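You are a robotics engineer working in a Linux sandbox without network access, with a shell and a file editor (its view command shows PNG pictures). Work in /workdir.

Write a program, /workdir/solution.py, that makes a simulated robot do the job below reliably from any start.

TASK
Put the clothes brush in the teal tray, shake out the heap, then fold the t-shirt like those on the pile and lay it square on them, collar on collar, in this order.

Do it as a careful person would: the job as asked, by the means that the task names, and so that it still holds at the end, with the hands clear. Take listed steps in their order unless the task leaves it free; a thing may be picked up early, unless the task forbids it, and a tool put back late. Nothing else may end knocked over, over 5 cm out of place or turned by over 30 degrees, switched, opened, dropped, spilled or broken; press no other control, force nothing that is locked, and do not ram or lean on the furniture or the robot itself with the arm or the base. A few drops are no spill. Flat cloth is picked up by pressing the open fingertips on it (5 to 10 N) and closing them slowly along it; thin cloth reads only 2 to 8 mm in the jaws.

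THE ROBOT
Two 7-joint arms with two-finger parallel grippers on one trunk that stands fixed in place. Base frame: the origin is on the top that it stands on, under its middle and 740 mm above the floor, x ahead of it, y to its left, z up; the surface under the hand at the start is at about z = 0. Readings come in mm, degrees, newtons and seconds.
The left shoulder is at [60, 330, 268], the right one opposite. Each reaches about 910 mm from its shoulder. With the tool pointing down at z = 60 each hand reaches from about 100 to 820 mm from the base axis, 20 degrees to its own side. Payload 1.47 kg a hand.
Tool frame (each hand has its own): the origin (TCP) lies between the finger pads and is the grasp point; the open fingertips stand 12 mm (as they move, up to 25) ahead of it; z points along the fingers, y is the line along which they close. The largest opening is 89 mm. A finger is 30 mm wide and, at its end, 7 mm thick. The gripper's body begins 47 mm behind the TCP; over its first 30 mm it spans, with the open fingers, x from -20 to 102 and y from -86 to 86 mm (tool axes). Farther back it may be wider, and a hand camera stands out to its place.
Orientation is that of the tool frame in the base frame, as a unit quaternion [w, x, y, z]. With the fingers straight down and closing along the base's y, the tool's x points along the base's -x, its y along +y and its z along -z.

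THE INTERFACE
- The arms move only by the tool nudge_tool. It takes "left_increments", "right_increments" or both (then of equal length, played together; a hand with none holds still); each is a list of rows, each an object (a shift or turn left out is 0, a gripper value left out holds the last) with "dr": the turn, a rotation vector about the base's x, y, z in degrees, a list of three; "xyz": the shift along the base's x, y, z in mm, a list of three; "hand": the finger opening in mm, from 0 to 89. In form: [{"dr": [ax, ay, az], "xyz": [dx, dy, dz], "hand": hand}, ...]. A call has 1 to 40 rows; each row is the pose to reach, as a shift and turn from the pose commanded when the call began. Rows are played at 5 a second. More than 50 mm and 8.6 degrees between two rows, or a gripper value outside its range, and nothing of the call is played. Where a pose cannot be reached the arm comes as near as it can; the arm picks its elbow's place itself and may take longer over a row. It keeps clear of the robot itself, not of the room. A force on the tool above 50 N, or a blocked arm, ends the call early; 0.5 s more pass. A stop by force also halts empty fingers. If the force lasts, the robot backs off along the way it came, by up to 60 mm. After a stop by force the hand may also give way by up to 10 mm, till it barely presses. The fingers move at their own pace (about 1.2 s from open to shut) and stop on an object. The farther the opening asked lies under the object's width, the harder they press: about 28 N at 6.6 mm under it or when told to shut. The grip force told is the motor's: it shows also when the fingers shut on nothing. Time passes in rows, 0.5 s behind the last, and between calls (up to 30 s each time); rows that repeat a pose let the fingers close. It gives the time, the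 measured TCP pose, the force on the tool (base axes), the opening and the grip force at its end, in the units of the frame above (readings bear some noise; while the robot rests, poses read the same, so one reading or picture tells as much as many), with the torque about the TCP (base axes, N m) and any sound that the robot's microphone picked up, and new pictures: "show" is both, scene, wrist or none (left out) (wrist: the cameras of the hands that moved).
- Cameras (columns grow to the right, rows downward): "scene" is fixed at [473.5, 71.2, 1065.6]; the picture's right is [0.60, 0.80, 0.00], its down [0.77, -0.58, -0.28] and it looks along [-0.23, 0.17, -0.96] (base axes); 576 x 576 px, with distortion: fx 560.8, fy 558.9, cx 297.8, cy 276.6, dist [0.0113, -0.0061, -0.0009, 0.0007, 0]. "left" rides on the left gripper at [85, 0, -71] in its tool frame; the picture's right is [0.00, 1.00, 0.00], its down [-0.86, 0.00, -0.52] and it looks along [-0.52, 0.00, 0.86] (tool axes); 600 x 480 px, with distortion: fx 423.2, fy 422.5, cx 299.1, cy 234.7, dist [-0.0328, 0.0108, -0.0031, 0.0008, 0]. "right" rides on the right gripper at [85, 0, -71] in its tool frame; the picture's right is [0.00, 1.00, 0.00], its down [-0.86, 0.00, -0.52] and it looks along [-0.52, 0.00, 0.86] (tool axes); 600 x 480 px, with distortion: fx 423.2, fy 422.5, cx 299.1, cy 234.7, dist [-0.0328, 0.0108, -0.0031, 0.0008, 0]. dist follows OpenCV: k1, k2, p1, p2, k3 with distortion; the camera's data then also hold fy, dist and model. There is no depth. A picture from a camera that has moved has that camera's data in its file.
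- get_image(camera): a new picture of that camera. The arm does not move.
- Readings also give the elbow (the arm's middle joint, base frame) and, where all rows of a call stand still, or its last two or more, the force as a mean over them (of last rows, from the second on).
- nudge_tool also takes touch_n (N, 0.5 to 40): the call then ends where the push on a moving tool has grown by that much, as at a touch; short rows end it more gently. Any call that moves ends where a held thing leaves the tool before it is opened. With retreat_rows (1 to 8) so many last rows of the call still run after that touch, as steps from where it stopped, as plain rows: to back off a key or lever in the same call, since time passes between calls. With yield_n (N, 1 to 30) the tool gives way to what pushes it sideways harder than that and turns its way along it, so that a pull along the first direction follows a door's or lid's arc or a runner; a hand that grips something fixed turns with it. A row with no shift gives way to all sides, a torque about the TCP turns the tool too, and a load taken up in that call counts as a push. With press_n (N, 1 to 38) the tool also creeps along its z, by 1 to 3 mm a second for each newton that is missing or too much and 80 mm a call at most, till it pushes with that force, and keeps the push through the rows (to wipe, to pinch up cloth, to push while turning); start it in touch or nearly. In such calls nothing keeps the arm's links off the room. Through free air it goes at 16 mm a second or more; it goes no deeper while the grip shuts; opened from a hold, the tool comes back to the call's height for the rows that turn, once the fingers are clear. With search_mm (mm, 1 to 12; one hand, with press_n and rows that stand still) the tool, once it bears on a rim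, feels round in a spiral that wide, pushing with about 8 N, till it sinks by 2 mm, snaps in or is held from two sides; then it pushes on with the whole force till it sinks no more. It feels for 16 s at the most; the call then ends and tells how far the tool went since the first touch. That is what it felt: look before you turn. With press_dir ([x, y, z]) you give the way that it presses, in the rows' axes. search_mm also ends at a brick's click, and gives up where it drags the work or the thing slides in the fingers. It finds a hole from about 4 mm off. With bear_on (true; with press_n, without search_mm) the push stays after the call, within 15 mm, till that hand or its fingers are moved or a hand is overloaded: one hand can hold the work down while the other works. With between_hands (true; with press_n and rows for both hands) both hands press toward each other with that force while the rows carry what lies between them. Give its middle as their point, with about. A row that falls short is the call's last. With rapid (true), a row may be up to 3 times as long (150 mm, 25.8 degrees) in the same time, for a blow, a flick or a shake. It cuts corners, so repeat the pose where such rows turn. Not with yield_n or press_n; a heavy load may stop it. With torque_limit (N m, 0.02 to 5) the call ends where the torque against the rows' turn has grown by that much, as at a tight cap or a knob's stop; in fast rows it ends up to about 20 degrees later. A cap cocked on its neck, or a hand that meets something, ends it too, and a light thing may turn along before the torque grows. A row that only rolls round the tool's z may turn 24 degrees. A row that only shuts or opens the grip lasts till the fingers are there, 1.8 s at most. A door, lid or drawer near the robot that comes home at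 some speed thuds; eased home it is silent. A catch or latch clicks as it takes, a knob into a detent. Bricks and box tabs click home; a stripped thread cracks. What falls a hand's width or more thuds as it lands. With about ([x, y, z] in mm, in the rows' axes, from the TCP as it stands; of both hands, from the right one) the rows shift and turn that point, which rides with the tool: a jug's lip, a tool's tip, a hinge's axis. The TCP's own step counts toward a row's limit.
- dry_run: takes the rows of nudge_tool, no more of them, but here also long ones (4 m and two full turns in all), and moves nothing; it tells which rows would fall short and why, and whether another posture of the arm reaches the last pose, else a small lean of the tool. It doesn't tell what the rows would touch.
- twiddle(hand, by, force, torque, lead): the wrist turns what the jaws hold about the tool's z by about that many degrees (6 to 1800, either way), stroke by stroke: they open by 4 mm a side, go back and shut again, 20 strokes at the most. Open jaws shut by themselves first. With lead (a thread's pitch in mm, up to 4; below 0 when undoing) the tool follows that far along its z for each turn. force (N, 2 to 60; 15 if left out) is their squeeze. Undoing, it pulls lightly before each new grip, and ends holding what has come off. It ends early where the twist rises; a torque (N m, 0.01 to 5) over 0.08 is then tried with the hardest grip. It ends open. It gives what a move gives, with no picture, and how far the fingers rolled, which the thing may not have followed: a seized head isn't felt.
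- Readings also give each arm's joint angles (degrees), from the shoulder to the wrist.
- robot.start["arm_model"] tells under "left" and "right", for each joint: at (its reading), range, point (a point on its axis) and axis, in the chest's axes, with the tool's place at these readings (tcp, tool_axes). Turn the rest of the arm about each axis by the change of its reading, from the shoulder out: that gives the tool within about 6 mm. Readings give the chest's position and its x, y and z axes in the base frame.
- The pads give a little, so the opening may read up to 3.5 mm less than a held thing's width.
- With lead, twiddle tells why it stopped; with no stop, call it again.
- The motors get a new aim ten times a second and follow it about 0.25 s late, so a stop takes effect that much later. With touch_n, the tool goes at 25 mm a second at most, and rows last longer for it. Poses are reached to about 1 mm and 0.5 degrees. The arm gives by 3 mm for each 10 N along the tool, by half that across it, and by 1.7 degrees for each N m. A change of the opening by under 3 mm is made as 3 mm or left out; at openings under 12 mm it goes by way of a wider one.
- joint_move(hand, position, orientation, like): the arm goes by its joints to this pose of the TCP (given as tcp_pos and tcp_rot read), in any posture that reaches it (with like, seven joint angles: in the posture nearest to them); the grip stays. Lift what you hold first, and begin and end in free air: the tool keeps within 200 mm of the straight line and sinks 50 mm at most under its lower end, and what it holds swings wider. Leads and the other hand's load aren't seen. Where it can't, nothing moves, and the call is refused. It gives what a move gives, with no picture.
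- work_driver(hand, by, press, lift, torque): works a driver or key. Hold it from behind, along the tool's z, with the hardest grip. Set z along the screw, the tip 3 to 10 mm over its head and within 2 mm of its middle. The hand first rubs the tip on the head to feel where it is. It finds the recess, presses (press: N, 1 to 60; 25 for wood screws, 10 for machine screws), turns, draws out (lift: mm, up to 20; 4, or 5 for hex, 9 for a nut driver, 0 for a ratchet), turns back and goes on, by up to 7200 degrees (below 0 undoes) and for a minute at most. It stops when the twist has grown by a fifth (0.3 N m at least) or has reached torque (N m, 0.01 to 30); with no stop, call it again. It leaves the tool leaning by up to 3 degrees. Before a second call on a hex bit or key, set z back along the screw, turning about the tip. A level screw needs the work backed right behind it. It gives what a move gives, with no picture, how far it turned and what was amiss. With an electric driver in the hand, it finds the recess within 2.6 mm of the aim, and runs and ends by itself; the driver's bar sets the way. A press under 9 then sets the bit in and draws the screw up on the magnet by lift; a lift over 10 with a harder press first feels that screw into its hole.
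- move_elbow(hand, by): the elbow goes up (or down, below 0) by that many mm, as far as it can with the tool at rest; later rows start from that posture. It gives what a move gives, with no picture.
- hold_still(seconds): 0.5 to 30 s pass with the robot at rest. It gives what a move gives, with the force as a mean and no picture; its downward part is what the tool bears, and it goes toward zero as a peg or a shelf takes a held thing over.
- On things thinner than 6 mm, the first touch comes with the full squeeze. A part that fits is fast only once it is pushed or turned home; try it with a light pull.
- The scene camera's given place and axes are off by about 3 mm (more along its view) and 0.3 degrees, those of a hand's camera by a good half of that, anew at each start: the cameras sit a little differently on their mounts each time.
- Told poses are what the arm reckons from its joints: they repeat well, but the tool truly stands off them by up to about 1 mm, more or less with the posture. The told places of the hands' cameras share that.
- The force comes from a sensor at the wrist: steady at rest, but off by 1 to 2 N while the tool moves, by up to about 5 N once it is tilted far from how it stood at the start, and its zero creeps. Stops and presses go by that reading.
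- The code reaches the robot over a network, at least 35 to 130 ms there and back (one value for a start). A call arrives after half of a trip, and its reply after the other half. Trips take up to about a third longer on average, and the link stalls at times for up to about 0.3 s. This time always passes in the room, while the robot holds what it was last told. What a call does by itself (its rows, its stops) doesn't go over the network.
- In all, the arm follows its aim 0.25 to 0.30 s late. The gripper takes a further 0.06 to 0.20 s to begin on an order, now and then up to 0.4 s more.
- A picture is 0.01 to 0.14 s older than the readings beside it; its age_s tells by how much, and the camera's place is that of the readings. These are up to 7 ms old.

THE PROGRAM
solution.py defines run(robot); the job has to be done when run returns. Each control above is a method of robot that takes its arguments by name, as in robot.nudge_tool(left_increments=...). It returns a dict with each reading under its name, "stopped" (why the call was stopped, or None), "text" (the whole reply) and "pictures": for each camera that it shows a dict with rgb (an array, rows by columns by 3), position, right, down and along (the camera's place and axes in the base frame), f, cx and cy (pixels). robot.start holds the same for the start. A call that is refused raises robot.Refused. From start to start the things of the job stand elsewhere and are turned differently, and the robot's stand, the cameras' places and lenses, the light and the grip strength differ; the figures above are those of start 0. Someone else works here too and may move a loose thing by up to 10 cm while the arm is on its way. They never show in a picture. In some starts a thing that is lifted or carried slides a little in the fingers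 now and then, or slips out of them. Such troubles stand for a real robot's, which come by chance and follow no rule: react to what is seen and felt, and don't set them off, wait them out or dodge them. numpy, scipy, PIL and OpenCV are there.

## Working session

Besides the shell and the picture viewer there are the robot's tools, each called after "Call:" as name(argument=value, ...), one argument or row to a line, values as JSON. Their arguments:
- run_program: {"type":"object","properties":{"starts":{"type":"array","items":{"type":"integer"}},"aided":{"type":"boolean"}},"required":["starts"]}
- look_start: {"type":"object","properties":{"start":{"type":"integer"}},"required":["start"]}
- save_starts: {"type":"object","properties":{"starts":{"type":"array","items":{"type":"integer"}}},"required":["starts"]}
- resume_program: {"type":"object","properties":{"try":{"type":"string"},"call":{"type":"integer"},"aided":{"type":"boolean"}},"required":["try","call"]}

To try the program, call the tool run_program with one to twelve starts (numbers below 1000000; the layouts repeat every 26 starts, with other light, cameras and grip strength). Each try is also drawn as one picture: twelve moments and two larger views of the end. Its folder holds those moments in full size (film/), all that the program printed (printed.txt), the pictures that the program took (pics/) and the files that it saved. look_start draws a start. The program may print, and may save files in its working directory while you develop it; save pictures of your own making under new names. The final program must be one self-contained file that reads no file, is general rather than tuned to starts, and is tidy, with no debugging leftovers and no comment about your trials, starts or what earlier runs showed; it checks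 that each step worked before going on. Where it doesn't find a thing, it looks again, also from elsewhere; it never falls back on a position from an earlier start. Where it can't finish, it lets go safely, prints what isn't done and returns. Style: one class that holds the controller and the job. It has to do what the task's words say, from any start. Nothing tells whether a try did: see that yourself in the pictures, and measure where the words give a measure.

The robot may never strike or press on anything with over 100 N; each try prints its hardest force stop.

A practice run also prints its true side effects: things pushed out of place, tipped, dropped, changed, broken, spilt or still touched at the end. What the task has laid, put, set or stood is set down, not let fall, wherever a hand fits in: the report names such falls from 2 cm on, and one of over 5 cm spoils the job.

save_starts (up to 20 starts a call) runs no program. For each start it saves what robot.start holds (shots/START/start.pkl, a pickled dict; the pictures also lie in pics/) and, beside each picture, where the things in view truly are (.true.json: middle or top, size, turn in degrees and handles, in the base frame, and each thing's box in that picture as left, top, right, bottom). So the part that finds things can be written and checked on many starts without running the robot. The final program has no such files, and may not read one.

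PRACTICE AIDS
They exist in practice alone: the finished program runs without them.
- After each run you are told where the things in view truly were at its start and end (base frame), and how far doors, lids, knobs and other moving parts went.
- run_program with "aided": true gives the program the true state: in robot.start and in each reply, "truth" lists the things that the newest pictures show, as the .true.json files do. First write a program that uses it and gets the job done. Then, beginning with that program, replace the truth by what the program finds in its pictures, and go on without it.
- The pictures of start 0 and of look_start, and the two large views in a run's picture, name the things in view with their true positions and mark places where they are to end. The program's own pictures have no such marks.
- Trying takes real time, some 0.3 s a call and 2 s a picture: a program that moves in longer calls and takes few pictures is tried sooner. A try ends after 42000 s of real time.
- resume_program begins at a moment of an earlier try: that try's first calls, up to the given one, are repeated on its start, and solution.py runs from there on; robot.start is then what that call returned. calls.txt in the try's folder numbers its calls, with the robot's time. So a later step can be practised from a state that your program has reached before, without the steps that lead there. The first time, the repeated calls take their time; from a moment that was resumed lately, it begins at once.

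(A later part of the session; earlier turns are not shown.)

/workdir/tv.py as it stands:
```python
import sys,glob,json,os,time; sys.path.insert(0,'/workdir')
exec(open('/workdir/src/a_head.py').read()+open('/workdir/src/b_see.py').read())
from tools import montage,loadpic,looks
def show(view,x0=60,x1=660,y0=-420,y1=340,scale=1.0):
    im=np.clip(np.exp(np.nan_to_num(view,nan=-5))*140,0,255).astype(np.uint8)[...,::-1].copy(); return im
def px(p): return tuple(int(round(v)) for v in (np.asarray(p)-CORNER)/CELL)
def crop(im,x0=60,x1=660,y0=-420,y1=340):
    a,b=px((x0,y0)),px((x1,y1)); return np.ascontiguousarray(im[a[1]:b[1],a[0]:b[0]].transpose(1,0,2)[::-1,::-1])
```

```bash
cd /workdir; sed -n 340,660p src/c_job.py; cat src/d_dev.py src/e_var.py mk.sh
```

```text
        self.lay(span)

    def stretch(self, angle, span):
        """Draw the raised hands apart until the cloth between them is taut; return their span."""
        while True:
            self.check_hold()
            pull = (self.force("right") - self.force("left"))[:2] @ direction(angle) / 2
            self.note("stretch", round(span), round(pull, 1))
            if pull > 1.8 or span > 600:
                return span - min(6 + 3 * pull, 25)
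            span += 30 if pull < 0.5 else 18
            self.move(each(at=pair(airing_place(angle), angle, span)))

    def lay(self, span, middle=-20, near=None):
        """Shake what both hands hold and draw it onto the table over the far edge."""
        beside = 330 - span / 2 - abs(middle)
        near = near or max(195, 60 + np.sqrt(max(215 ** 2 - beside ** 2, 0)))

        def at(x, z, step, hold=0):
            return each(step=step, hold=hold, at=pair((x, middle), 90, span), z=z)

        self.move(at(470, 510, 140), at(350, 470, 140, 1), at(470, 510, 140, 1), at(350, 470, 140, 1),
                  at(600, 490, 70), at(680, 440, 60), at(680, 230, 70, 1), at(near + 170, 95, 55), at(near, 7, 40))
        self.release((-1, 0))

    def lay_sideways(self, span, angle, end):
        """Lay what both hands hold along the table, so that the held edge runs away from the robot."""
        way = -1 if angle > 90 else 1

        def at(y, z, step):
            return each(step=step, at=pair((385, way * y), angle, span), z=z)

        self.move(at(-250, 490, 60), at(end - 130, 150, 55), at(end, 7, 40))
        self.release((0, way))

    def lift_edge(self, mask, ends, angle):
        """Pinch an edge's ends (per hand), raise it, turn it to this angle and stretch it.

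        Returns the hands' span, or None if the arms cannot do it; then nothing has moved.
        """
        points = {h: grip_point(mask, ends[h]) for h in HANDS}
        line = points["left"] - points["right"]
        inward = left_of(line) * np.sign(left_of(line) @ (GRID[mask].mean(0) - points["left"]))
        lines = {h: level_line(h, points[h], inward) for h in HANDS}
        held = {h: points[h] + 14 * lines[h] for h in HANDS}
        middle, line = (held["left"] + held["right"]) / 2, held["left"] - held["right"]
        turn, span = wrap(angle - heading(line)), np.linalg.norm(line)
        yaws = choose_yaws(held, lines, turn, pair((250, -20), angle, span))
        raising = [each(step=80, at=pair(middle + k * (airing_place(angle) - middle), angle - (1 - k) * turn, span),
                        z=130 + 360 * k, yaw={h: yaws[h] + k * turn for h in HANDS}) for k in np.linspace(0, 1, 5)]
        if span < 160 or not self.can_reach(*self.approach(held, lines, yaws), *raising):
            return None
        self.pinch(held, lines, yaws)
        self.move(*raising, each(hold=1))
        self.untwist(100)
        return self.stretch(angle, span)

    def regrasp(self, mask, frame, face_up, name, ends):
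        """Lift the shirt by this edge and lay it down again; return how, or None if out of reach.

        It comes to lie face down by its hem only with its left side in the left hand. If the hands
        cannot take it so, it is laid sideways, from where they can take it either way round.
        """
        ways = assignments(ends)
        for way in ways:
            if name == "side" or (in_frame(frame, way["left"])[1] > 0) != face_up:
                if span := self.lift_edge(mask, way, 90):
                    self.lay(span, *{"hem": (0, 175), "shoulders": (0, 160), "side": ()}[name])
                    return name
        for way in ways:
            angle = 180 if way["left"][0] < way["right"][0] else 0
            if name != "side" and (span := self.lift_edge(mask, way, angle)):
                self.lay_sideways(span, angle, 175 if name == "hem" else 215)
                return "sideways" if name == "hem" else name
        return None

    def unroll_cuffs(self, frame, hands):
        """Pass the fingers just over the sleeve on each hand's side, to push its turned-back cuff out."""
        starts, ends = ({h: from_frame(frame, up, SIDE[h] * out) for h in hands} for up, out in ((362, 105), (336, 255)))
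        yaws = choose_yaws(starts, {h: left_of(frame[1]) for h in hands})
        self.move(each(hands, 100, at=starts, z=108, yaw=yaws, opening=16), each(hands, 40, z=28), each(hands, 12, z=8))
        jammed = self.move(each(hands, 20, at=ends), touch=5)
        self.note("stroked", jammed)
        self.move(each(hands, 40, z=90))

    def spread_out(self):
        """Shake out the heap and regrasp the shirt until it lies open; return its mask and frame."""
        last, regrasps, cuff_tries = None, 0, 0
        for count in range(self.ROUNDS):
            view, mask = self.look()
            frame = match_shirt(view, mask)
            face_up, late = shows_front(view, mask, frame), self.reading["t"] > self.LAST_CALL
            edges = sorted(clear_edges(mask, frame), key=lambda edge: edge[0] + 25 * (edge[1] == last and edge[0] > 5))
            self.note("state", view, mask, edges[0][2], edges[0][1], np.round(edges[0][0]), frame)
            cuffs = {}
            if self.shaken and not face_up and lies_open(view, mask, frame, max(1, 0.6 + count / 10)):
                cuffs, regrasps, cuff_tries = turned_cuffs(view, mask, frame), 0, cuff_tries + 1
                self.note("cuffs", cuffs)
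                if not cuffs or cuff_tries > 3 or count > self.ROUNDS - 5 or late:
                    return mask, frame
                edges = [edge for edge in edges if edge[1] == "shoulders"] + edges   # brings the cuffs on top
            if self.reading["t"] > self.LAST_CALL + 150:
                break
            try:
                if cuffs and all(cuffs.values()) and last != "cuffs":
                    self.unroll_cuffs(frame, list(cuffs))
                    last = "cuffs"
                    continue
                done = (self.regrasp(mask, frame, face_up, name, ends)
                        for doubt, name, ends in edges if self.shaken and doubt < 80 and regrasps < 6)
                last, regrasps = next(filter(None, done), None), regrasps + 1
                if not last:
                    self.shake_out(mask)
                    self.shaken, regrasps = True, 0
            except RuntimeError as trouble:
                self.note("trouble", trouble)
                self.let_go()
        raise RuntimeError("the t-shirt does not lie open")

    # ------------------------------------------------------------ folding

    def turn_over(self, held, inward, ways, landings, rise, **pinch):
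        """Pinch these points, carry each its way inward in an arc, and stroke it flat there."""
        lines = {h: inward for h in held}
        self.pinch(held, lines, choose_yaws(held, lines), **pinch)
        self.move(*[each(held, 45, at={h: held[h] + inward * ways[h] / 2 * (1 - np.cos(angle)) for h in held},
                         z={h: landings[h] + 0.38 * ways[h] * np.sin(angle) for h in held})
                    for angle in np.radians((35, 70, 105, 140, 165, 180))])
        self.note("landed")
        self.release(inward, held, 38, rise)

    def fold_in(self, mask, frame, side, tips, landings):
        """Fold the cloth at these points of its edge (per hand) in to the pile's width."""
        inward = -side * left_of(frame[1])
        held = {h: grip_point(mask, tip) + 14 * inward for h, tip in tips.items()}
        for hand in held:
            while np.linalg.norm(held[hand] - SHOULDER[OTHER[hand]][:2]) < 203:   # clear of the other arm's foot
                held[hand] = held[hand] + 3 * frame[1]
        ways = {h: max(2 * side * in_frame(frame, held[h])[1] - self.pile["width"] - 7 - landings[h] / 4, 20)
                for h in held}
        self.turn_over(held, inward, ways, landings, 2)

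    def fold_sides(self, mask, frame):
        """Fold both sides in, sleeves and all; return the mask of the strip."""
        for hand, landing in zip(HANDS, (13, 18)):
            side, other = SIDE[hand], OTHER[hand]
            tips = {hand: outermost(mask, frame, side, 300, 440),
                    other: from_frame(frame, *HEM_CORNER * (1, side) + (-8, side * 8))}
            self.fold_in(mask, frame, side, tips, {hand: landing, other: 12})
            view, mask = self.look()
            self.note("side", view, mask, [], frame)
        for hand in HANDS * 2:
            tip = outermost(mask, frame, SIDE[hand], 0, 500)
            if abs(in_frame(frame, tip)[1]) > self.pile["width"] / 2 + 23:
                self.fold_in(mask, frame, SIDE[hand], {hand: tip}, {hand: 14})
                view, mask = self.look()
                self.note("tucked", view, mask, [], frame)
        self.check_sides(mask, frame)
        return mask

    def check_sides(self, mask, frame):
        """The upper half, which will show, must have the pile's width, with the collar in the middle."""
        sides = profile(in_frame(frame, GRID[mask]), 0, range(280, 430, 20)) * (-1, 1)
        error = abs(sides - self.pile["width"] / 2 - 2).max()
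        self.note("sides", error)
        if not error < 20 + self.leeway:
            raise RuntimeError("the t-shirt's sides are not folded straight")

    def fold_in_half(self, mask, frame):
        """Lay the hem on the shoulders."""
        cloth = in_frame(frame, GRID[mask])
        right, left = np.nanmedian(profile(cloth, 0, (20, 30, 40)), 0)
        middle, half = (left + right) / 2, max((left - right) / 2 - 31, 74)
        stations = {h: middle + SIDE[h] * half for h in HANDS}
        hem = np.nanmedian(profile(cloth, 1, range(-70, 71, 14))[:, 0])
        edges = {h: profile(cloth, 1, [stations[h]], 12)[0, 0] for h in HANDS}
        if not all(abs(edge) < 50 for edge in edges.values()):
            raise RuntimeError("the hem is not where it was laid")
        grips = {h: max(edges[h], hem) + 26 for h in HANDS}
        self.turn_over({h: from_frame(frame, grips[h], stations[h]) for h in HANDS}, frame[1],
                       {h: COLLAR + 10 + (edges[h] + hem) / 2 - 2 * grips[h] for h in HANDS},
                       {h: 19 for h in HANDS}, 4, top=6, opening=44)

    # ------------------------------------------------------------ stacking

    def plan_grips(self, frame):
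        """Check the folded shirt; return the places by its fold where the hands are to hold it."""
        view, mask = self.look()
        self.note("packet", view, mask, [], frame)
        self.check_sides(mask, frame)
        cloth = in_frame(frame, GRID[mask])
        right, left = np.median(profile(cloth, 0, range(280, 430, 15)), 0)
        middle, half = (left + right) / 2, max((left - right) / 2 - 26, 76)
        stations = middle + np.array([half, -half])
        folds = profile(cloth, 1, stations, 10)[:, 0]
        self.note("plan", folds, stations, cloth[:, 0].max())
        if not (abs(folds - 258).max() < 22 + self.leeway and abs(folds[0] - folds[1]) < 24 + self.leeway):
            raise RuntimeError("the t-shirt is not folded in half squarely")
        return {h: np.array([fold + 32, station]) for h, fold, station in zip(HANDS, folds, stations)}

    def scoop(self, held, up, yaws, opening=46):
        """Rest one fingertip of each hand on the folded shirt and bring the other up to it from below."""
        def leg(gap, step, rise=0, **more):
            slope = min(np.degrees(np.arcsin(9.5 / (gap + 7))), 14)
            run, fall = direction(slope)
            z = max(8, (gap + 7) * fall - 1.5) - gap / 2 * fall - (gap - 18) ** 2 / 440
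            return each(step=step, at={h: held[h] - up * gap / 2 * run for h in HANDS}, z=z + rise, yaw=yaws,
                        lean=slope * up * (1 - rise / 120), **more)

        self.move(leg(opening, 100, 120, opening=opening), leg(opening, 40, 30), leg(opening, 15, 3), leg(opening, 15))
        self.note("pressed")
        self.move(*[leg(gap, 15, opening=gap) for gap in range(opening - 6, 11, -6)], leg(7, 15, opening=0, hold=2))
        self.note("scooped")
        self.check_hold()

    def stack(self, frame):
        """Lift the folded shirt by its fold and lay it face up on the pile, collar end first."""
        grips = self.plan_grips(frame)
        self.find_pile()
        up, axis = frame[1], self.pile["axis"]
        depths = {h: COLLAR - grips[h][0] for h in HANDS}
        centre = np.mean([*grips.values()], 0)
        start = self.pile["middle"] - axis * (COLLAR - centre[0] + 9) / 2

        def over_mat(level, height):
            return each(step=40, at={h: from_frame(frame, COLLAR - level * depths[h], grips[h][1]) for h in HANDS},
                        z={h: 12 + height * depths[h] for h in HANDS}, lean=11 * level * up)

        def over_pile(level, height, step, ahead=0, above=0, **more):
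            places = {h: from_frame((start, axis), level * depths[h] + ahead, grips[h][1] - centre[1]) for h in HANDS}
            leans = {h: np.linalg.norm(lean_to_reach(h, np.r_[places[h], PILE_TOP + above])) for h in HANDS}
            return each(step=step, at=places, yaw={h: yaws[h] + turn for h in HANDS},
                        z={h: PILE_TOP + height * depths[h] + above + level * leans[h] / 4 for h in HANDS}, **more)

        held, turn = {h: from_frame(frame, *grips[h]) for h in HANDS}, wrap(heading(axis) - heading(up))
        yaws = choose_yaws(held, {h: up for h in HANDS}, turn, pair(start, heading(left_of(axis)), 160))
        self.scoop(held, up, yaws)
        self.move(over_mat(0.94, 0.2), over_mat(0.6, 0.68), over_mat(0.15, 0.95), over_mat(0.05, 1.3))
        self.check_hold()
        self.note("lifted")
        self.stacked = True
        self.move(over_pile(0, 1, 40, -22, 40, hold=3))
        self.check_hold()
        self.note("above")
        self.move(over_pile(0, 1, 20, -22, -12), over_pile(0.5, 0.58, 30), over_pile(0.7, 0.38, 30),
                  over_pile(1, 0, 15, -22, 36))
        self.note("down")
        self.move(over_pile(1, 0, 7, -2, 36, opening=40), over_pile(1, 0, 12, 24, 28), over_pile(1, 0, 35, 24, 80))

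    def nudge_stack(self, shift):
        """Press on the top shirt with both hands and draw it by this shift, given in the pile's frame."""
        frame = self.pile["frame"]
        places = {h: from_frame(frame, -55 if shift[0] < -6 else 75, SIDE[h] * 72) for h in HANDS}
        yaws = choose_yaws(places, {h: frame[1] for h in HANDS})
        self.move(each(step=100, at=places, z=190, yaw=yaws, opening=30), each(step=40, z=PILE_TOP + 45),
                  each(step=12, z=PILE_TOP + 20))
        heights = self.feel_down(HANDS, 4, PILE_TOP + 3)
        ends = {h: from_frame((places[h], frame[1]), *shift + 4 * unit(shift)) for h in HANDS}
        self.move(each(z=heights), each(step=9, at=ends), each(step=35, z=PILE_TOP + 80))

    def square_up(self):
        """Bring the shirt's print over the pile's, and check that it lies smooth and square."""
        frame = self.pile["frame"]
        for nudges_left in (2, 1, 0):
            self.watch({"right": (370, -100)}, 350)
            view = top_view(self.watch({"left": (frame[0][0], 545)}, 450), PILE_TOP + 16)
            mask = blobs(morph(cloth_mask(view), cv2.MORPH_OPEN, 8))[0]
            shift = in_frame((print_middle(view, mask), frame[1]), self.pile["print"]) - (10, 0)
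            self.note("final", view, mask, [], frame, 0, -shift)
            if not (nudges_left and 7 < np.linalg.norm(shift) < 60):
                break
            self.nudge_stack(shift)
        cloth = in_frame(frame, GRID[mask])
        spill = (abs(cloth) - (self.pile["length"] / 2, self.pile["width"] / 2)).max()
        rims = [abs(profile(cloth, axis, range(-90, 91, 10))) for axis in (0, 1)]
        sticking_out = np.max([rim.max(0) - np.median(rim, 0) for rim in rims])
        self.note("checked", spill, sticking_out, shift, creased(view, mask, frame, -5, 100, 85))
        if not (spill < 29 + self.leeway and sticking_out < 15 + self.leeway and abs(shift).max() < 15 + self.leeway
                and creased(view, mask, frame, -5, 100, 85) < 1.5):
            raise RuntimeError("the t-shirt does not lie neat and square on the pile")

    def take_back(self):
        """Bring the shirt back from the pile to the mat, unless a part of it lies there."""
        try:
            self.look()
        except RuntimeError:
            self.stand_aside(["right"])
            self.pinch_corner("left", from_frame(self.pile["frame"], -40, -30), self.pile["axis"], PILE_TOP + 16)
            self.let_go()

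    def fold_and_stack(self):
        for attempt in range(self.ATTEMPTS):
            try:
                if self.stacked:
                    self.take_back()
                mask, frame = self.spread_out()
                self.stacked = False
                self.leeway = 3 * attempt + 100 * (attempt == self.ATTEMPTS - 1 or self.reading["t"] > self.LAST_CALL)
                self.fold_in_half(self.fold_sides(mask, frame), frame)
                self.stack(frame)
                self.leeway = 3 * attempt
                return self.square_up()
            except RuntimeError as trouble:
                self.note("trouble", trouble)
                if attempt == self.ATTEMPTS - 1 or self.reading["t"] > self.LAST_CALL:
                    raise
                self.let_go()

    def run(self):
        try:
            self.put_brush_away()
            self.fold_and_stack()
        except RuntimeError as trouble:
            self.let_go()
            print("Not done:", trouble)


def run(robot):
    ShirtFolder(robot).run()


# ================================================================ development only
import os, time, traceback, pickle
class Spy:
    def __init__(s, robot, dev): s.r=robot; s.dev=dev; s.start=robot.start; s.Refused=robot.Refused; s.n=0
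    def shot(s,c='left'):
        p=s.get_image(camera=c)['pictures'][c]; cv2.imwrite('f%03d_%s.jpg'%(s.n,c[0]),np.asarray(p['rgb'])[...,::-1])
    def __getattr__(s, name):
        def call(**kw):
            if time.time()-s.dev.t0>s.dev.CAP: raise TimeoutError
            if s.dev.film and kw.get('show')=='none': kw['show']='wrist'
            r=getattr(s.r,name)(**kw); s.n+=1
            if s.dev.film and name=='nudge_tool':
                for c,p in r['pictures'].items(): cv2.imwrite('f%03d_%s.jpg'%(s.n,c[0]),np.asarray(p['rgb'])[...,::-1])
            with open('text.txt','a') as f: print('#',s.n,name,'\n',r['text'],file=f)
            return r
        return call
class Dev(ShirtFolder):
    CAP=14500; film=False
    def __init__(s, robot):
        s.f=open('log.txt','w'); s.t0=time.time(); s.k=0
        super().__init__(Spy(robot,s))
    def fold_sides(s,*a): s.film=True; return super().fold_sides(*a)
    def take_back(s): s.film=False; return super().take_back()
    def note(s, what, *a):
        if what=='state': view,mask,frame=a[0],a[1],a[-1]; a=(*a,int(shows_front(view,mask,frame)),[round(misfit(mask,frame,[l])) for l in (HEM_LINE,SIDE_LINE,COLLAR_LINE)],round(creased(view,mask,frame,30,430,135),1),round(creased(view,mask,frame,0,80,172),1))
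        r=s.reading; truth=[t for t in r.get('truth',[]) if 't-shirt' in t['name']]
        if a and isinstance(a[0],np.ndarray) and a[0].ndim==3:
            view,mask,pts=a[:3]; a=a[3:]; s.k+=1
            pickle.dump(dict(what=what,call=s.robot.n,t=r['t'],view=view.astype(np.float16),mask=mask,pts=pts,rest=a,truth=truth,pile=s.pile),open('v%02d.pkl'%s.k,'wb')); a=('v%02d'%s.k,*a)
        def fmt(x):
            if isinstance(x,(tuple,list)): return '('+' '.join(map(fmt,x))+')'
            if isinstance(x,np.ndarray): return str(np.round(x,2 if abs(x).max()<2 else 0).tolist()).replace('.0,',',').replace('.0]',']').replace(' ','')
            return '%.1f'%x if isinstance(x,float) else str(x)
        print('#%d %.0f/%.0f'%(s.robot.n,r['t'],time.time()-s.t0),what,*map(fmt,a),'|',*['%s %s o%.1f Fz%.1f'%(h[0],fmt(s.pose(h)[:3]),r[h+'_opening'],s.force(h)[2]) for h in HANDS],file=s.f,flush=True)
        if truth: print(s.robot.n,what,truth,file=open('truth.txt','a'))
        if what in ('lifted','above','down') : s.robot.shot('scene')
def run(robot):
    j=Dev(robot); n=int(os.getcwd().split('start')[-1])
    try: variant(j,n); j.run()
    except TimeoutError: print('timeout',file=j.f,flush=True)
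    except Exception: traceback.print_exc(file=j.f); j.f.flush(); print('exception')
def variant(j,n):
    if os.environ.get('MOCKFLAT'):
        def flat():
            view,mask=j.look(); frame=match_shirt(view,mask); j.unroll_cuffs(frame,HANDS); j.look(); j.unroll_cuffs(frame,['right']); view,mask=j.look(); return mask,frame
        j.spread_out=flat
        j.check_sides=lambda *a: None
        j.ATTEMPTS=1
cd /workdir && cat src/a_head.py src/b_see.py src/c_job.py src/d_dev.py src/e_var.py > solution.py
```

```bash
cd /workdir; cat t24.py t21.py t11.py; python3 t24.py runs/017_*; ls runs/017_start89 runs/017_start95
```

```text
import sys,re
for d in sys.argv[1:]:
    out=[]; span=None
    for l in open(d+'/log.txt'):
        w=l.split('|')[0].split()
        if len(w)<3: out.append(l.strip()[:80]); continue
        if w[2]=='stretch': span=w[3]
        elif span and w[2] in('tail','state','trouble') and out[-1]=='t': out.append('[%s]'%span)
        if w[2]!='stretch': span=None
        if w[2]=='tail': out.append('t')
        if w[2]=='trouble': out.append('!('+' '.join(w[3:])[:70]+')')
        if w[2]=='state': out.append(w[4][:2]+str(int(float(w[5]))))
        if w[2]=='cuffs': out.append('C'+''.join(w[3:]).replace("'",'').replace('left','l').replace('right','r').replace('True','top').replace('False','under'))
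        if w[2] in('stroked','sides','checked'): out.append(w[2][:3]+'='+','.join(w[3:]))
        if w[2]=='tucked': out.append('tuck')
    print(d.split('start')[-1],w[1] if len(w)>1 else '',' '.join(out))
"""one row of spread-out states per run"""
from tv import *
import pickle,re
rows=[];lab=[]; k=float(sys.argv[1]); N=int(sys.argv[2])
for d in sys.argv[3:]:
    row=[]
    for f in sorted(glob.glob(d+'/v*.pkl'))[1:]:
        v=pickle.load(open(f,'rb'))
        if v['what']!='state': continue
        im=show(v['view'].astype(np.float32))
        for p in v['pts']: cv2.circle(im,px(p),6,(255,255,0),2)
        im=cv2.resize(crop(im,y0=-400,y1=330),None,fx=k,fy=k,interpolation=cv2.INTER_AREA)
        cv2.putText(im,'%s %d'%(v['rest'][0][:5],v['rest'][1]),(60,16),0,0.5,(255,255,255),1); row.append(im)
    if row: rows.append(np.hstack(row[:N])); lab.append(d[-2:])
montage(rows,1,'tmp/m.png',labels=lab)
"""final views in the pile's frame, with the truth"""
from tv import *
import pickle
def local(view,fr,k=1.0):
    a,b=np.meshgrid(np.arange(160,-160,-1/k),np.arange(150,-150,-1/k),indexing='ij'); P=from_frame(fr,a,b)
    im=np.dstack([sample(np.nan_to_num(view[...,c],nan=-5),P) for c in range(3)]); return np.clip(np.exp(im)*170,0,255).astype(np.uint8)[...,::-1].copy()
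ims=[];lab=[]; k=float(sys.argv[2])
for d in sys.argv[4:]:
    fin=[v for v in (pickle.load(open(f,'rb')) for f in sorted(glob.glob(d+'/v*.pkl'))) if v['what']=='final']
    for i,v in enumerate(fin):
        if sys.argv[3]=='first' and i>0 or sys.argv[3]=='later' and i==0 or sys.argv[3]=='last' and i<len(fin)-1: continue
        fr=v['pile']['frame']; T=[t for t in v['truth'] if 'corners' in t]; Pl=[t for t in v['truth'] if 'yaw' in t]
        if Pl: p=max(Pl,key=lambda t:t['centre'][2]); tf=(np.array(p['centre'][:2]),direction(p['yaw']-90)); off=in_frame(tf,fr[0]).round(),round(heading(fr[1])-p['yaw']+90,1)
        else: tf=fr; off=''
        im=local(v['view'].astype(np.float32),tf,k)
        for s in (1,-1): im[int(k*(160+s*122)),::6]=255; im[::6,int(k*(150+s*107))]=255
        o=in_frame(tf,GRID[v['mask']]); print(d.split('start')[-1],i,'pileoff',*off,'ext',o.min(0).round(),o.max(0).round(),'print',np.round(v['rest'][2]),end=' ')
        for t in T:
            c=in_frame(tf,np.array(t['corners'])[:,:2]); oc=in_frame(tf,np.array(t['own_corners'])[:,:2]); nk=in_frame(tf,t['neck'][:2])
            print('| mid',in_frame(tf,t['centre'][:2]).round(),'top',t['top_z'],'box',c.round().astype(int).tolist(),'hem',oc[:2].round().astype(int).tolist(),'neck',nk.round(),end='')
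            for q,col in [(x,(255,255,0)) for x in c]+[(x,(0,255,0)) for x in oc]+[(nk,(0,255,255))]: cv2.circle(im,(int(k*(150-q[1])),int(k*(160-q[0]))),3,col,1)
        print(); ims.append(im); lab.append(d.split('start')[-1]+'.%d'%i)
montage(ims,int(sys.argv[1]),'tmp/m.png',labels=lab)
101 312/10507 sh173 t t [490] sh14 he8 he-3 C{l:np.top_,r:np.under_} he-2 he-3 C{l:np.top_} str=False he-4 C{} sid=4.8 sid=4.8 che=13.0,8.0,[4,-2],0.0
88  sh178 t t [423] t [389] t [422] sh81 t t [430] t [442] t [596] sh13 he-5 he0 he-5 C{l:np.top_} str=False he-6 C{l:np.under_} timeout
89 170/7188 sh178 t t [399] t [399] t [416] si52
90 431/12974 si175 t t [525] sh12 he-1 he-10 C{l:np.top_,r:np.under_} he4 sh13 C{l:np.under_,r:np.top_} he1 he-7 C{l:np.under_,r:np.top_} he-2 he-3 C{l:np.top_,r:np.top_} sid=4.4 sid=3.9 che=17.1,7.8,[-0.55,0.68],0.0
91 321/11923 sh200 t t [448] t [447] t [449] sh12 he1 he-9 he-2 C{l:np.top_} str=False he-4 C{} sid=6.4 sid=7.4 che=7.7,3.9,[-0.62,-0.91],0.0
92 367/12106 sh195 t t [409] t [416] t [480] sh14 he18 he8 !(the cloth is not in the fingers) he11 C{l:np.under_,r:np.top_} he-6 he-1 C{l:np.top_,r:np.top_} str=False he-5 C{} sid=6.2 sid=6.2 che=11.0,12.0,[1,-4],0.0
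93 345/12051 si173 t t [392] t [499] si115 t t [471] he-6 he-5 he-9 C{l:np.top_,r:np.top_} str=False he-7 C{} sid=5.2 sid=5.2 che=15.0,12.0,[0.4,0.14],0.0
95  si179 t t [435] t [432] t [513] sh13 he3 he-1 he-9 he-4 he-4 he-3 t t t [267] t [442] t timeout
96  sh98 t t [405] t [376] t si95 t t [377] t [400] t [403] si71 he-7 he-2 C{l:np.under_,r:np.under_} he-2 he-4 C{l:np.top_,r:np.top_} str=False timeout
97 338/11956 sh94 t t [419] t [486] sh16 he4 he-8 C{l:np.under_,r:np.under_} he-3 he-4 C{l:np.top_,r:np.top_} str=False he-8 C{} sid=8.7 sid=8.7 che=5.0,8.0,[-3,3],0.0
98 303/10979 sh184 t t [457] t [536] sh19 he-1 he5 C{l:np.top_,r:np.top_} str=False he7 C{} sid=4.8 sid=2.9 che=15.3,14.1,[1.56,-1.18],0.0
99 320/10391 si174 t t [480] he27 he-4 he-10 C{l:np.under_,r:np.under_} he-4 he-6 C{l:np.top_,r:np.top_} str=False he-4 C{} sid=9.4 sid=9.4 che=14.4,10.0,[-0.53,1.34],0.0
runs/017_start89:
log.txt
printed.txt
solution.py
text.txt
truth.txt
v01.pkl
v02.pkl
v03.pkl
v04.pkl
v05.pkl
v06.pkl

runs/017_start95:
calls.txt
film.png
log.txt
printed.txt
solution.py
text.txt
truth.txt
v01.pkl
v02.pkl
v03.pkl
v04.pkl
v05.pkl
v06.pkl
v07.pkl
v08.pkl
v09.pkl
v10.pkl
v11.pkl
v12.pkl
v13.pkl
v14.pkl
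v15.pkl
v16.pkl
v17.pkl
```

```bash
cd /workdir; python3 t11.py 4 1.3 last runs/017_*; grep -h state runs/017_start95/log.txt | cut -d'|' -f1; tail -5 runs/017_start89/log.txt; tail -30 runs/017_start89/text.txt; cat runs/017_start89/printed.txt
```

```text
101 0 pileoff [0. 0.] 0.0 ext [-122. -116.] [116. 106.] print [-4.  2.] | mid [ 8. -1.] top 91.0 box [[114, 97], [-107, 103], [-113, -78], [108, -103]] hem [[-77, -36], [-104, 67]] neck [-109.   11.]
90 1 pileoff [3. 1.] -0.7 ext [-115. -105.] [129. 123.] print [ 1. -1.] | mid [8. 4.] top 93.0 box [[-100, 124], [-104, -93], [116, -99], [113, 99]] hem [[-95, -44], [-109, 86]] neck [-104.    5.]
91 1 pileoff [ 5. -0.] -1.5 ext [-107. -112.] [129. 108.] print [1. 1.] | mid [15. -4.] top 91.0 box [[116, 96], [-94, 100], [-97, -91], [119, -108]] hem [[-97, -72], [-83, 66]] neck [-97.   1.]
92 0 pileoff [2. 1.] 0.0 ext [-120. -112.] [122. 108.] print [-1.  4.] | mid [7. 0.] top 94.0 box [[105, 97], [-111, 98], [-83, -102], [115, -88]] hem [[-88, -66], [-95, 71]] neck [-105.   -4.]
93 1 pileoff [1. 1.] 0.0 ext [-118. -112.] [122. 118.] print [-0. -0.] | mid [11.  0.] top 89.0 box [[116, 97], [-103, 100], [-97, -101], [122, -95]] hem [[-90, -80], [-85, 76]] neck [-111.   -3.]
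97 1 pileoff [ 3. -1.] -1.0 ext [-115. -110.] [126. 107.] print [ 3. -3.] | mid [12. -3.] top 91.0 box [[114, 97], [-106, 95], [-100, -96], [116, -102]] hem [[-95, -55], [-78, 64]] neck [-100.   -5.]
98 1 pileoff [4. 5.] -1.2 ext [-118. -112.] [126. 118.] print [-2.  1.] | mid [10.  4.] top 85.0 box [[117, 99], [-105, 111], [-104, -95], [122, -93]] hem [[-87, -88], [-112, 86]] neck [-110.   -1.]
99 1 pileoff [ 0. -1.] -1.2 ext [-115. -115.] [130. 118.] print [ 1. -1.] | mid [14. -0.] top 91.0 box [[120, 93], [-103, 99], [-84, -110], [123, -91]] hem [[-75, -86], [-92, 82]] neck [-96. -10.]
#22 41/135 state v01 side 179.0 ([393,-82] [0.91,0.41]) 0 (153 144 186) 5.0 7.7 
#88 172/6470 state v06 shoulders 13.0 ([112,179] [0.68,-0.73]) 1 (248 227 4) 1.9 0.8 
#99 194/7763 state v07 hem 3.0 ([383,-192] [0.07,1]) 0 (10 27 23) 0.2 0.3 
#110 221/8524 state v08 hem -1.0 ([140,9] [1,0.05]) 0 (8 18 25) 0.6 0.2 
#123 251/9379 state v09 hem -9.0 ([138,4] [1,-0]) 0 (3 14 9) 0.6 0.3 
#135 280/10009 state v10 hem -4.0 ([144,-1] [1,0.05]) 0 (6 19 26) 0.7 0.2 
#147 308/10661 state v11 hem -4.0 ([141,0] [1,0.04]) 0 (6 20 29) 1.0 0.3 
#159 336/11249 state v12 hem -3.0 ([146,5] [1,0.01]) 0 (6 22 30) 1.2 0.3 
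#69 141/5760 stretch 398 1.0 | l [400,179,490] o3.6 Fz-0.5 r [401,-219,490] o5.2 Fz-0.2
#70 142/5804 stretch 416 2.2 | l [400,188,490] o3.6 Fz-0.7 r [401,-227,489] o5.2 Fz-0.1
#76 162/6868 state v06 side 52.0 ([55,197] [0.37,-0.93]) 0 (273 272 114) 2.5 2.8 | l [370,260,490] o88.9 Fz0.0 r [370,-299,490] o88.9 Fz0.0
#79 168/6980 pressed | l [214,200,3] o40.8 Fz7.9 r [422,-35,2] o40.0 Fz6.5
#80 170/7188 pinched | l [199,186,4] o7.5 Fz8.6 r [409,-47,3] o3.1 Fz5.3
right_joint angles: [29.8, 19.9, 9.2, 129.2, -6.6, 31.3, -87.6]
right_elbow: [184.9, -249.2, 526.0]
left joints allow a turn about the tool's z of: [210.0, -200.0]
right joints allow a turn about the tool's z of: [310.0, -120.0]
chest position: [0.1, 0.1, 268.0]
chest axes: [[1.0, 0.0, 0.0001], [0.0, 1.0, 0.0], [-0.0001, 0.0, 1.0]]
# 80 nudge_tool 
 t: 169.7
left_tcp_pos: [200.7, 184.6, 28.5]
left_tcp_rot: [-0.011, 0.911, -0.411, -0.033]
left_force: [1.2, 0.7, 8.3]
left_mean force: [0.75, 1.1, 8.08]
left_torque: [-0.15, 0.01, 0.01]
left_opening: 7.5
left_gripper_force: 10.9
left_joint angles: [52.1, -24.5, -9.6, 179.0, -7.9, 29.3, 2.0]
left_elbow: [20.9, 394.0, 555.9]
right_tcp_pos: [408.6, -47.2, 27.4]
right_tcp_rot: [0.001, 0.411, 0.912, 0.001]
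right_force: [0.5, 1.7, 5.5]
right_mean force: [0.89, 1.39, 4.96]
right_torque: [-0.1, 0.05, 0.02]
right_opening: 3.1
right_gripper_force: 28.1
right_joint angles: [29.0, 17.1, 9.7, 133.4, -5.9, 29.6, -88.1]
right_elbow: [173.9, -256.1, 533.0]
left joints allow a turn about the tool's z of: [210.0, -190.0]
right joints allow a turn about the tool's z of: [310.0, -120.0]
chest position: [0.1, 0.1, 268.0]
chest axes: [[1.0, 0.0, 0.0001], [0.0, 1.0, 0.0], [-0.0001, 0.0, 1.0]]
```

View /workdir/tmp/m.png

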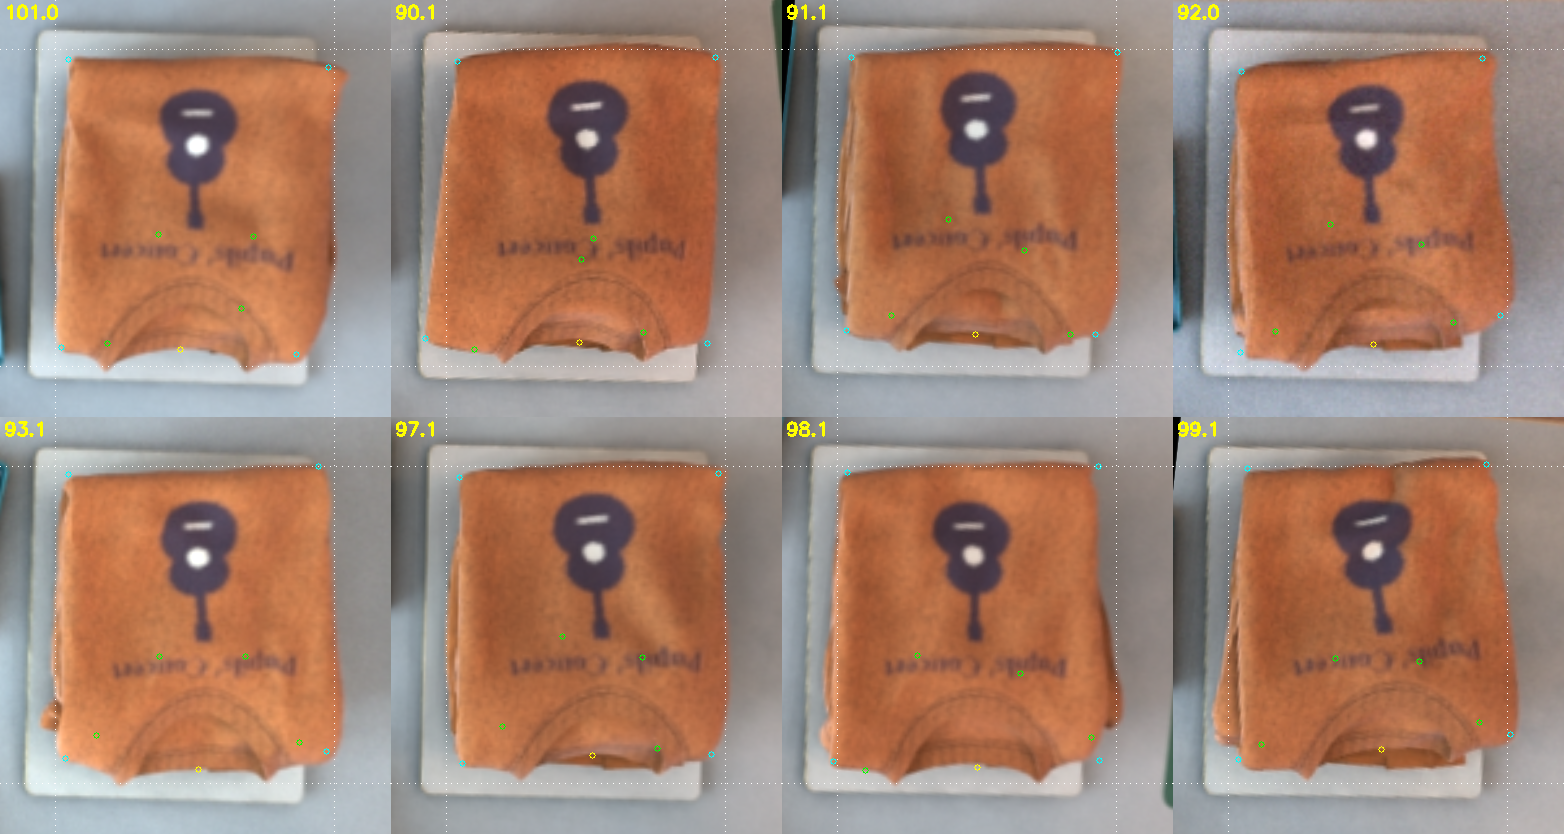

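```bash
cd /workdir; python3 t21.py 0.62 8 runs/017_start{88,95,96,89}; for s in 88 96; do grep -h state runs/017_start$s/log.txt | cut -d'|' -f1; done
```

```text
#16 32/107 state v01 shoulders 178.0 ([402,132] [0.9,-0.43]) 0 (171 192 160) 1.4 2.9 
#76 160/6804 state v06 shoulders 81.0 ([-74,-112] [0.98,0.21]) 1 (297 255 75) 1.6 0.0 
#143 297/12279 state v11 shoulders 13.0 ([131,132] [0.79,-0.62]) 0 (224 198 5) 1.7 1.3 
#155 326/12777 state v12 hem -5.0 ([574,7] [-1,-0.01]) 0 (5 9 6) 0.0 0.0 
#165 350/13312 state v13 hem -0.0 ([390,-200] [0.02,1]) 1 (8 6 4) 0.6 0.4 
#176 376/13805 state v14 hem -5.0 ([143,-9] [1,0.05]) 0 (5 5 9) 0.2 0.1 
#180 390/13949 state v15 hem -6.0 ([152,11] [0.99,0.15]) 0 (5 3 8) 0.0 0.1 
#16 31/103 state v01 shoulders 98.0 ([814,59] [-1,-0.03]) 0 (183 183 67) 3.8 0.0 
#79 166/6601 state v06 side 95.0 ([368,170] [-0.37,-0.93]) 0 (80 109 138) 0.8 3.5 
#138 292/12017 state v11 side 71.0 ([313,140] [-0.24,-0.97]) 1 (65 118 87) 3.4 2.7 
#151 320/12541 state v12 hem -7.0 ([360,193] [0.23,-0.97]) 0 (4 6 15) 0.0 0.0 
#162 348/13160 state v13 hem -2.0 ([158,3] [1,-0.01]) 0 (7 5 8) 0.0 0.2 
#174 378/13724 state v14 hem -2.0 ([570,7] [-1,-0]) 1 (7 7 7) 0.7 0.0 
#186 408/14182 state v15 hem -4.0 ([151,0] [1,-0]) 0 (6 6 10) 0.0 0.0 
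```

View /workdir/tmp/m.png

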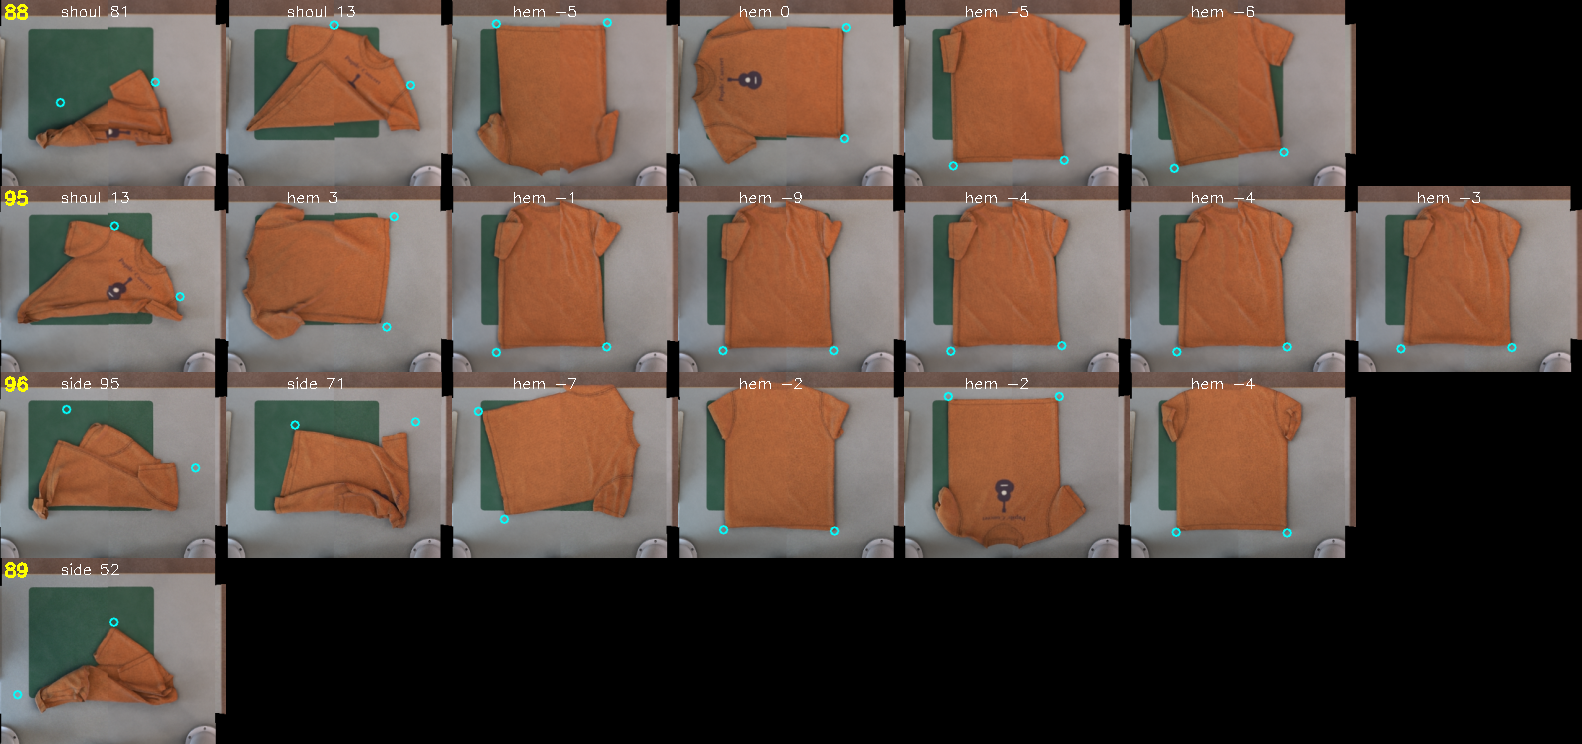

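```bash
cd /workdir; for b in 012 013 015 016 017; do echo "== $b"; python3 t24.py runs/${b}_* | awk '{n=$1%26; h="?"; if(n==0||n==1||n==4||n==12||n==15||n==17||n==21||n==22)h="A"; else if(n==2||n==11||n==13||n==14||n==16)h="B"; else if(n==3||n==5||n==6||n==8||n==18||n==19||n==23)h="C"; else h="D"; print h,$0}' | sed 's/ sid=.*//' | cut -c1-170 | sort; done
```

```text
== 012
A 21 338/8591 si173 t t [560] he9 he5 sh16
A 22 297/8176 si174 t t [345] sh20 si80 si49 sh13 he-7 sh19
A 27 215/6097 si176 t t [479] sh23 he-3 he-4
A 30 215/6343 si174 t t [487] sh39 he6 sh16
B 28 310/7979 si215 t t [519] si53 he6 he-3 !(a move ended early: out of reach) sh21 he-9 sh18
B 37 241/6594 !(a move ended early: stopped in row 3 (left hand): the held thing left ) !(a move ended early: stopped in row 3 (left hand): the held thing left ) si224 t 
B 39 238/6641 !(a move ended early: stopped in row 3 (left hand): the held thing left ) !(the fingers met something above the brush) sh182 t t t [505] he-6 he-9 sh16
C 23 229/6603 sh105 t t t [535] he-6 he-7 he-8
C 29 264/7147 sh104 t t [549] sh11 he4 sh18 he-4 he-8
C 31 220/6674 sh96 t t t [517] sh12 he7 sh17
D 33  sh182 t t [470] he51 si48 sh11 he3 sh17
D 35  sh178 t t [513] sh11 sh17 he5 sh13 he9 sh12
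== 013
A 41 248/7719 si173 t t t [454] si55 he3 he-1 he-3
A 47 73/2139 si178 t t
A 56 62/1817 si174 t t
B 40 223/6682 si229 t t [499] si67 he9 sh13
B 42 269/7569 sh190 t t t [454] he47 he12 sh13 he-7 he-7
B 63 242/6998 sh183 t t t [520] sh13 he13 he0 he-8
C 44 213/6633 sh102 t t [545] sh13 he7 he-5
C 45 217/6685 si185 t t [531] sh14 he8 sh14
C 58 303/9160 sh106 t t t [520] sh45 he32 t t [524] sh12 he6 sh12
C 60 215/6406 sh106 t t [544] he-3 he-9 sh17
D 46 473/12878 sh181 t t [451] si56 sh143 t t [468] he22 he-4 he-2 sh13
D 50 117/1982 !(the t-shirt is nowhere to be seen) !(the fingers caught no cloth) si225 t !(no end of the t-shirt lies on the table) sh191
== 015
A 47 38/374 si177
A 56 40/345 si174
A 64 40/399 si174
A 73 41/388 si172
B 65 38/420 sh174
B 66 213/5772 sh193 t t [442] sh12 he25 sh14
B 68 41/473 sh182
C 70 243/6602 sh96 t t [492] he17 he25 he-1 he-4
D 50 247/6137 !(the fingers met something above the brush) sh181 t t [554] he24 sh17 he4 sh13
D 59 265/6653 sh180 t t [569] sh11 he-5 he0 he-4 sh18
D 61 207/5729 sh182 t t [471] sh12 he-1 he-7
D 76 238/6220 !(a move ended early: stopped in row 3 (left hand): the held thing left ) sh181 t t [519] sh12 he0 he-4
== 016
A 47 213/8617 si177 t t [426] sh64 si66 sh18 he37 sh15 !(a move ended early: stopped in row 9 (left hand): the force on the too)
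A 56  si174 t t [404] sh18 sh32 !(a move ended early: stopped in row 1 (left hand): the held thing left ) sh113 t t timeout
A 78  si173 t t [419] sh33 sh24 t t [414] sh44 timeout
B 65  sh173 t t he-10 he-7 he-8 sh16 str= str= str=
B 68  sh195 t t [364] si41 sh18 he-5 he-8 he-3 str= str= timeout
B 80  sh201 t t [442] sh22 he-4 he-1 sh20 str= str= str= tuck tuck
C 81  sh160 t t t [469] he-6 he-2 he-8 str= str= str=
C 83  sh156 t t t [540] sh11 he-6 sh15 he-1 he-1 str= str= str=
C 84  sh165 t t [431] he20 sh19 str= str= str= tuck
D 77 253/9571 sh182 t !(no end of the t-shirt lies on the table) si254 t t [522] he-7 he-5 he-9 str= str= str=
D 85  sh181 t !(no end of the t-shirt lies on the table) si231 t t [530] sh13 he-3 he1 he-4 str= timeout
D 87  sh180 t t [511] sh14 he20 he-10 str= str= str=
== 017
A 90 431/12974 si175 t t [525] sh12 he-1 he-10 C{l:np.top_,r:np.under_} he4 sh13 C{l:np.under_,r:np.top_} he1 he-7 C{l:np.under_,r:np.top_} he-2 he-3 C{l:np.top_,r:np.top
A 93 345/12051 si173 t t [392] t [499] si115 t t [471] he-6 he-5 he-9 C{l:np.top_,r:np.top_} str=False he-7 C{}
A 95  si179 t t [435] t [432] t [513] sh13 he3 he-1 he-9 he-4 he-4 he-3 t t t [267] t [442] t timeout
A 99 320/10391 si174 t t [480] he27 he-4 he-10 C{l:np.under_,r:np.under_} he-4 he-6 C{l:np.top_,r:np.top_} str=False he-4 C{}
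B 89 170/7188 sh178 t t [399] t [399] t [416] si52
B 91 321/11923 sh200 t t [448] t [447] t [449] sh12 he1 he-9 he-2 C{l:np.top_} str=False he-4 C{}
B 92 367/12106 sh195 t t [409] t [416] t [480] sh14 he18 he8 !(the cloth is not in the fingers) he11 C{l:np.under_,r:np.top_} he-6 he-1 C{l:np.top_,r:np.top_} str=False h
C 101 312/10507 sh173 t t [490] sh14 he8 he-3 C{l:np.top_,r:np.under_} he-2 he-3 C{l:np.top_} str=False he-4 C{}
C 96  sh98 t t [405] t [376] t si95 t t [377] t [400] t [403] si71 he-7 he-2 C{l:np.under_,r:np.under_} he-2 he-4 C{l:np.top_,r:np.top_} str=False timeout
C 97 338/11956 sh94 t t [419] t [486] sh16 he4 he-8 C{l:np.under_,r:np.under_} he-3 he-4 C{l:np.top_,r:np.top_} str=False he-8 C{}
D 88  sh178 t t [423] t [389] t [422] sh81 t t [430] t [442] t [596] sh13 he-5 he0 he-5 C{l:np.top_} str=False he-6 C{l:np.under_} timeout
D 98 303/10979 sh184 t t [457] t [536] sh19 he-1 he5 C{l:np.top_,r:np.top_} str=False he7 C{}
```

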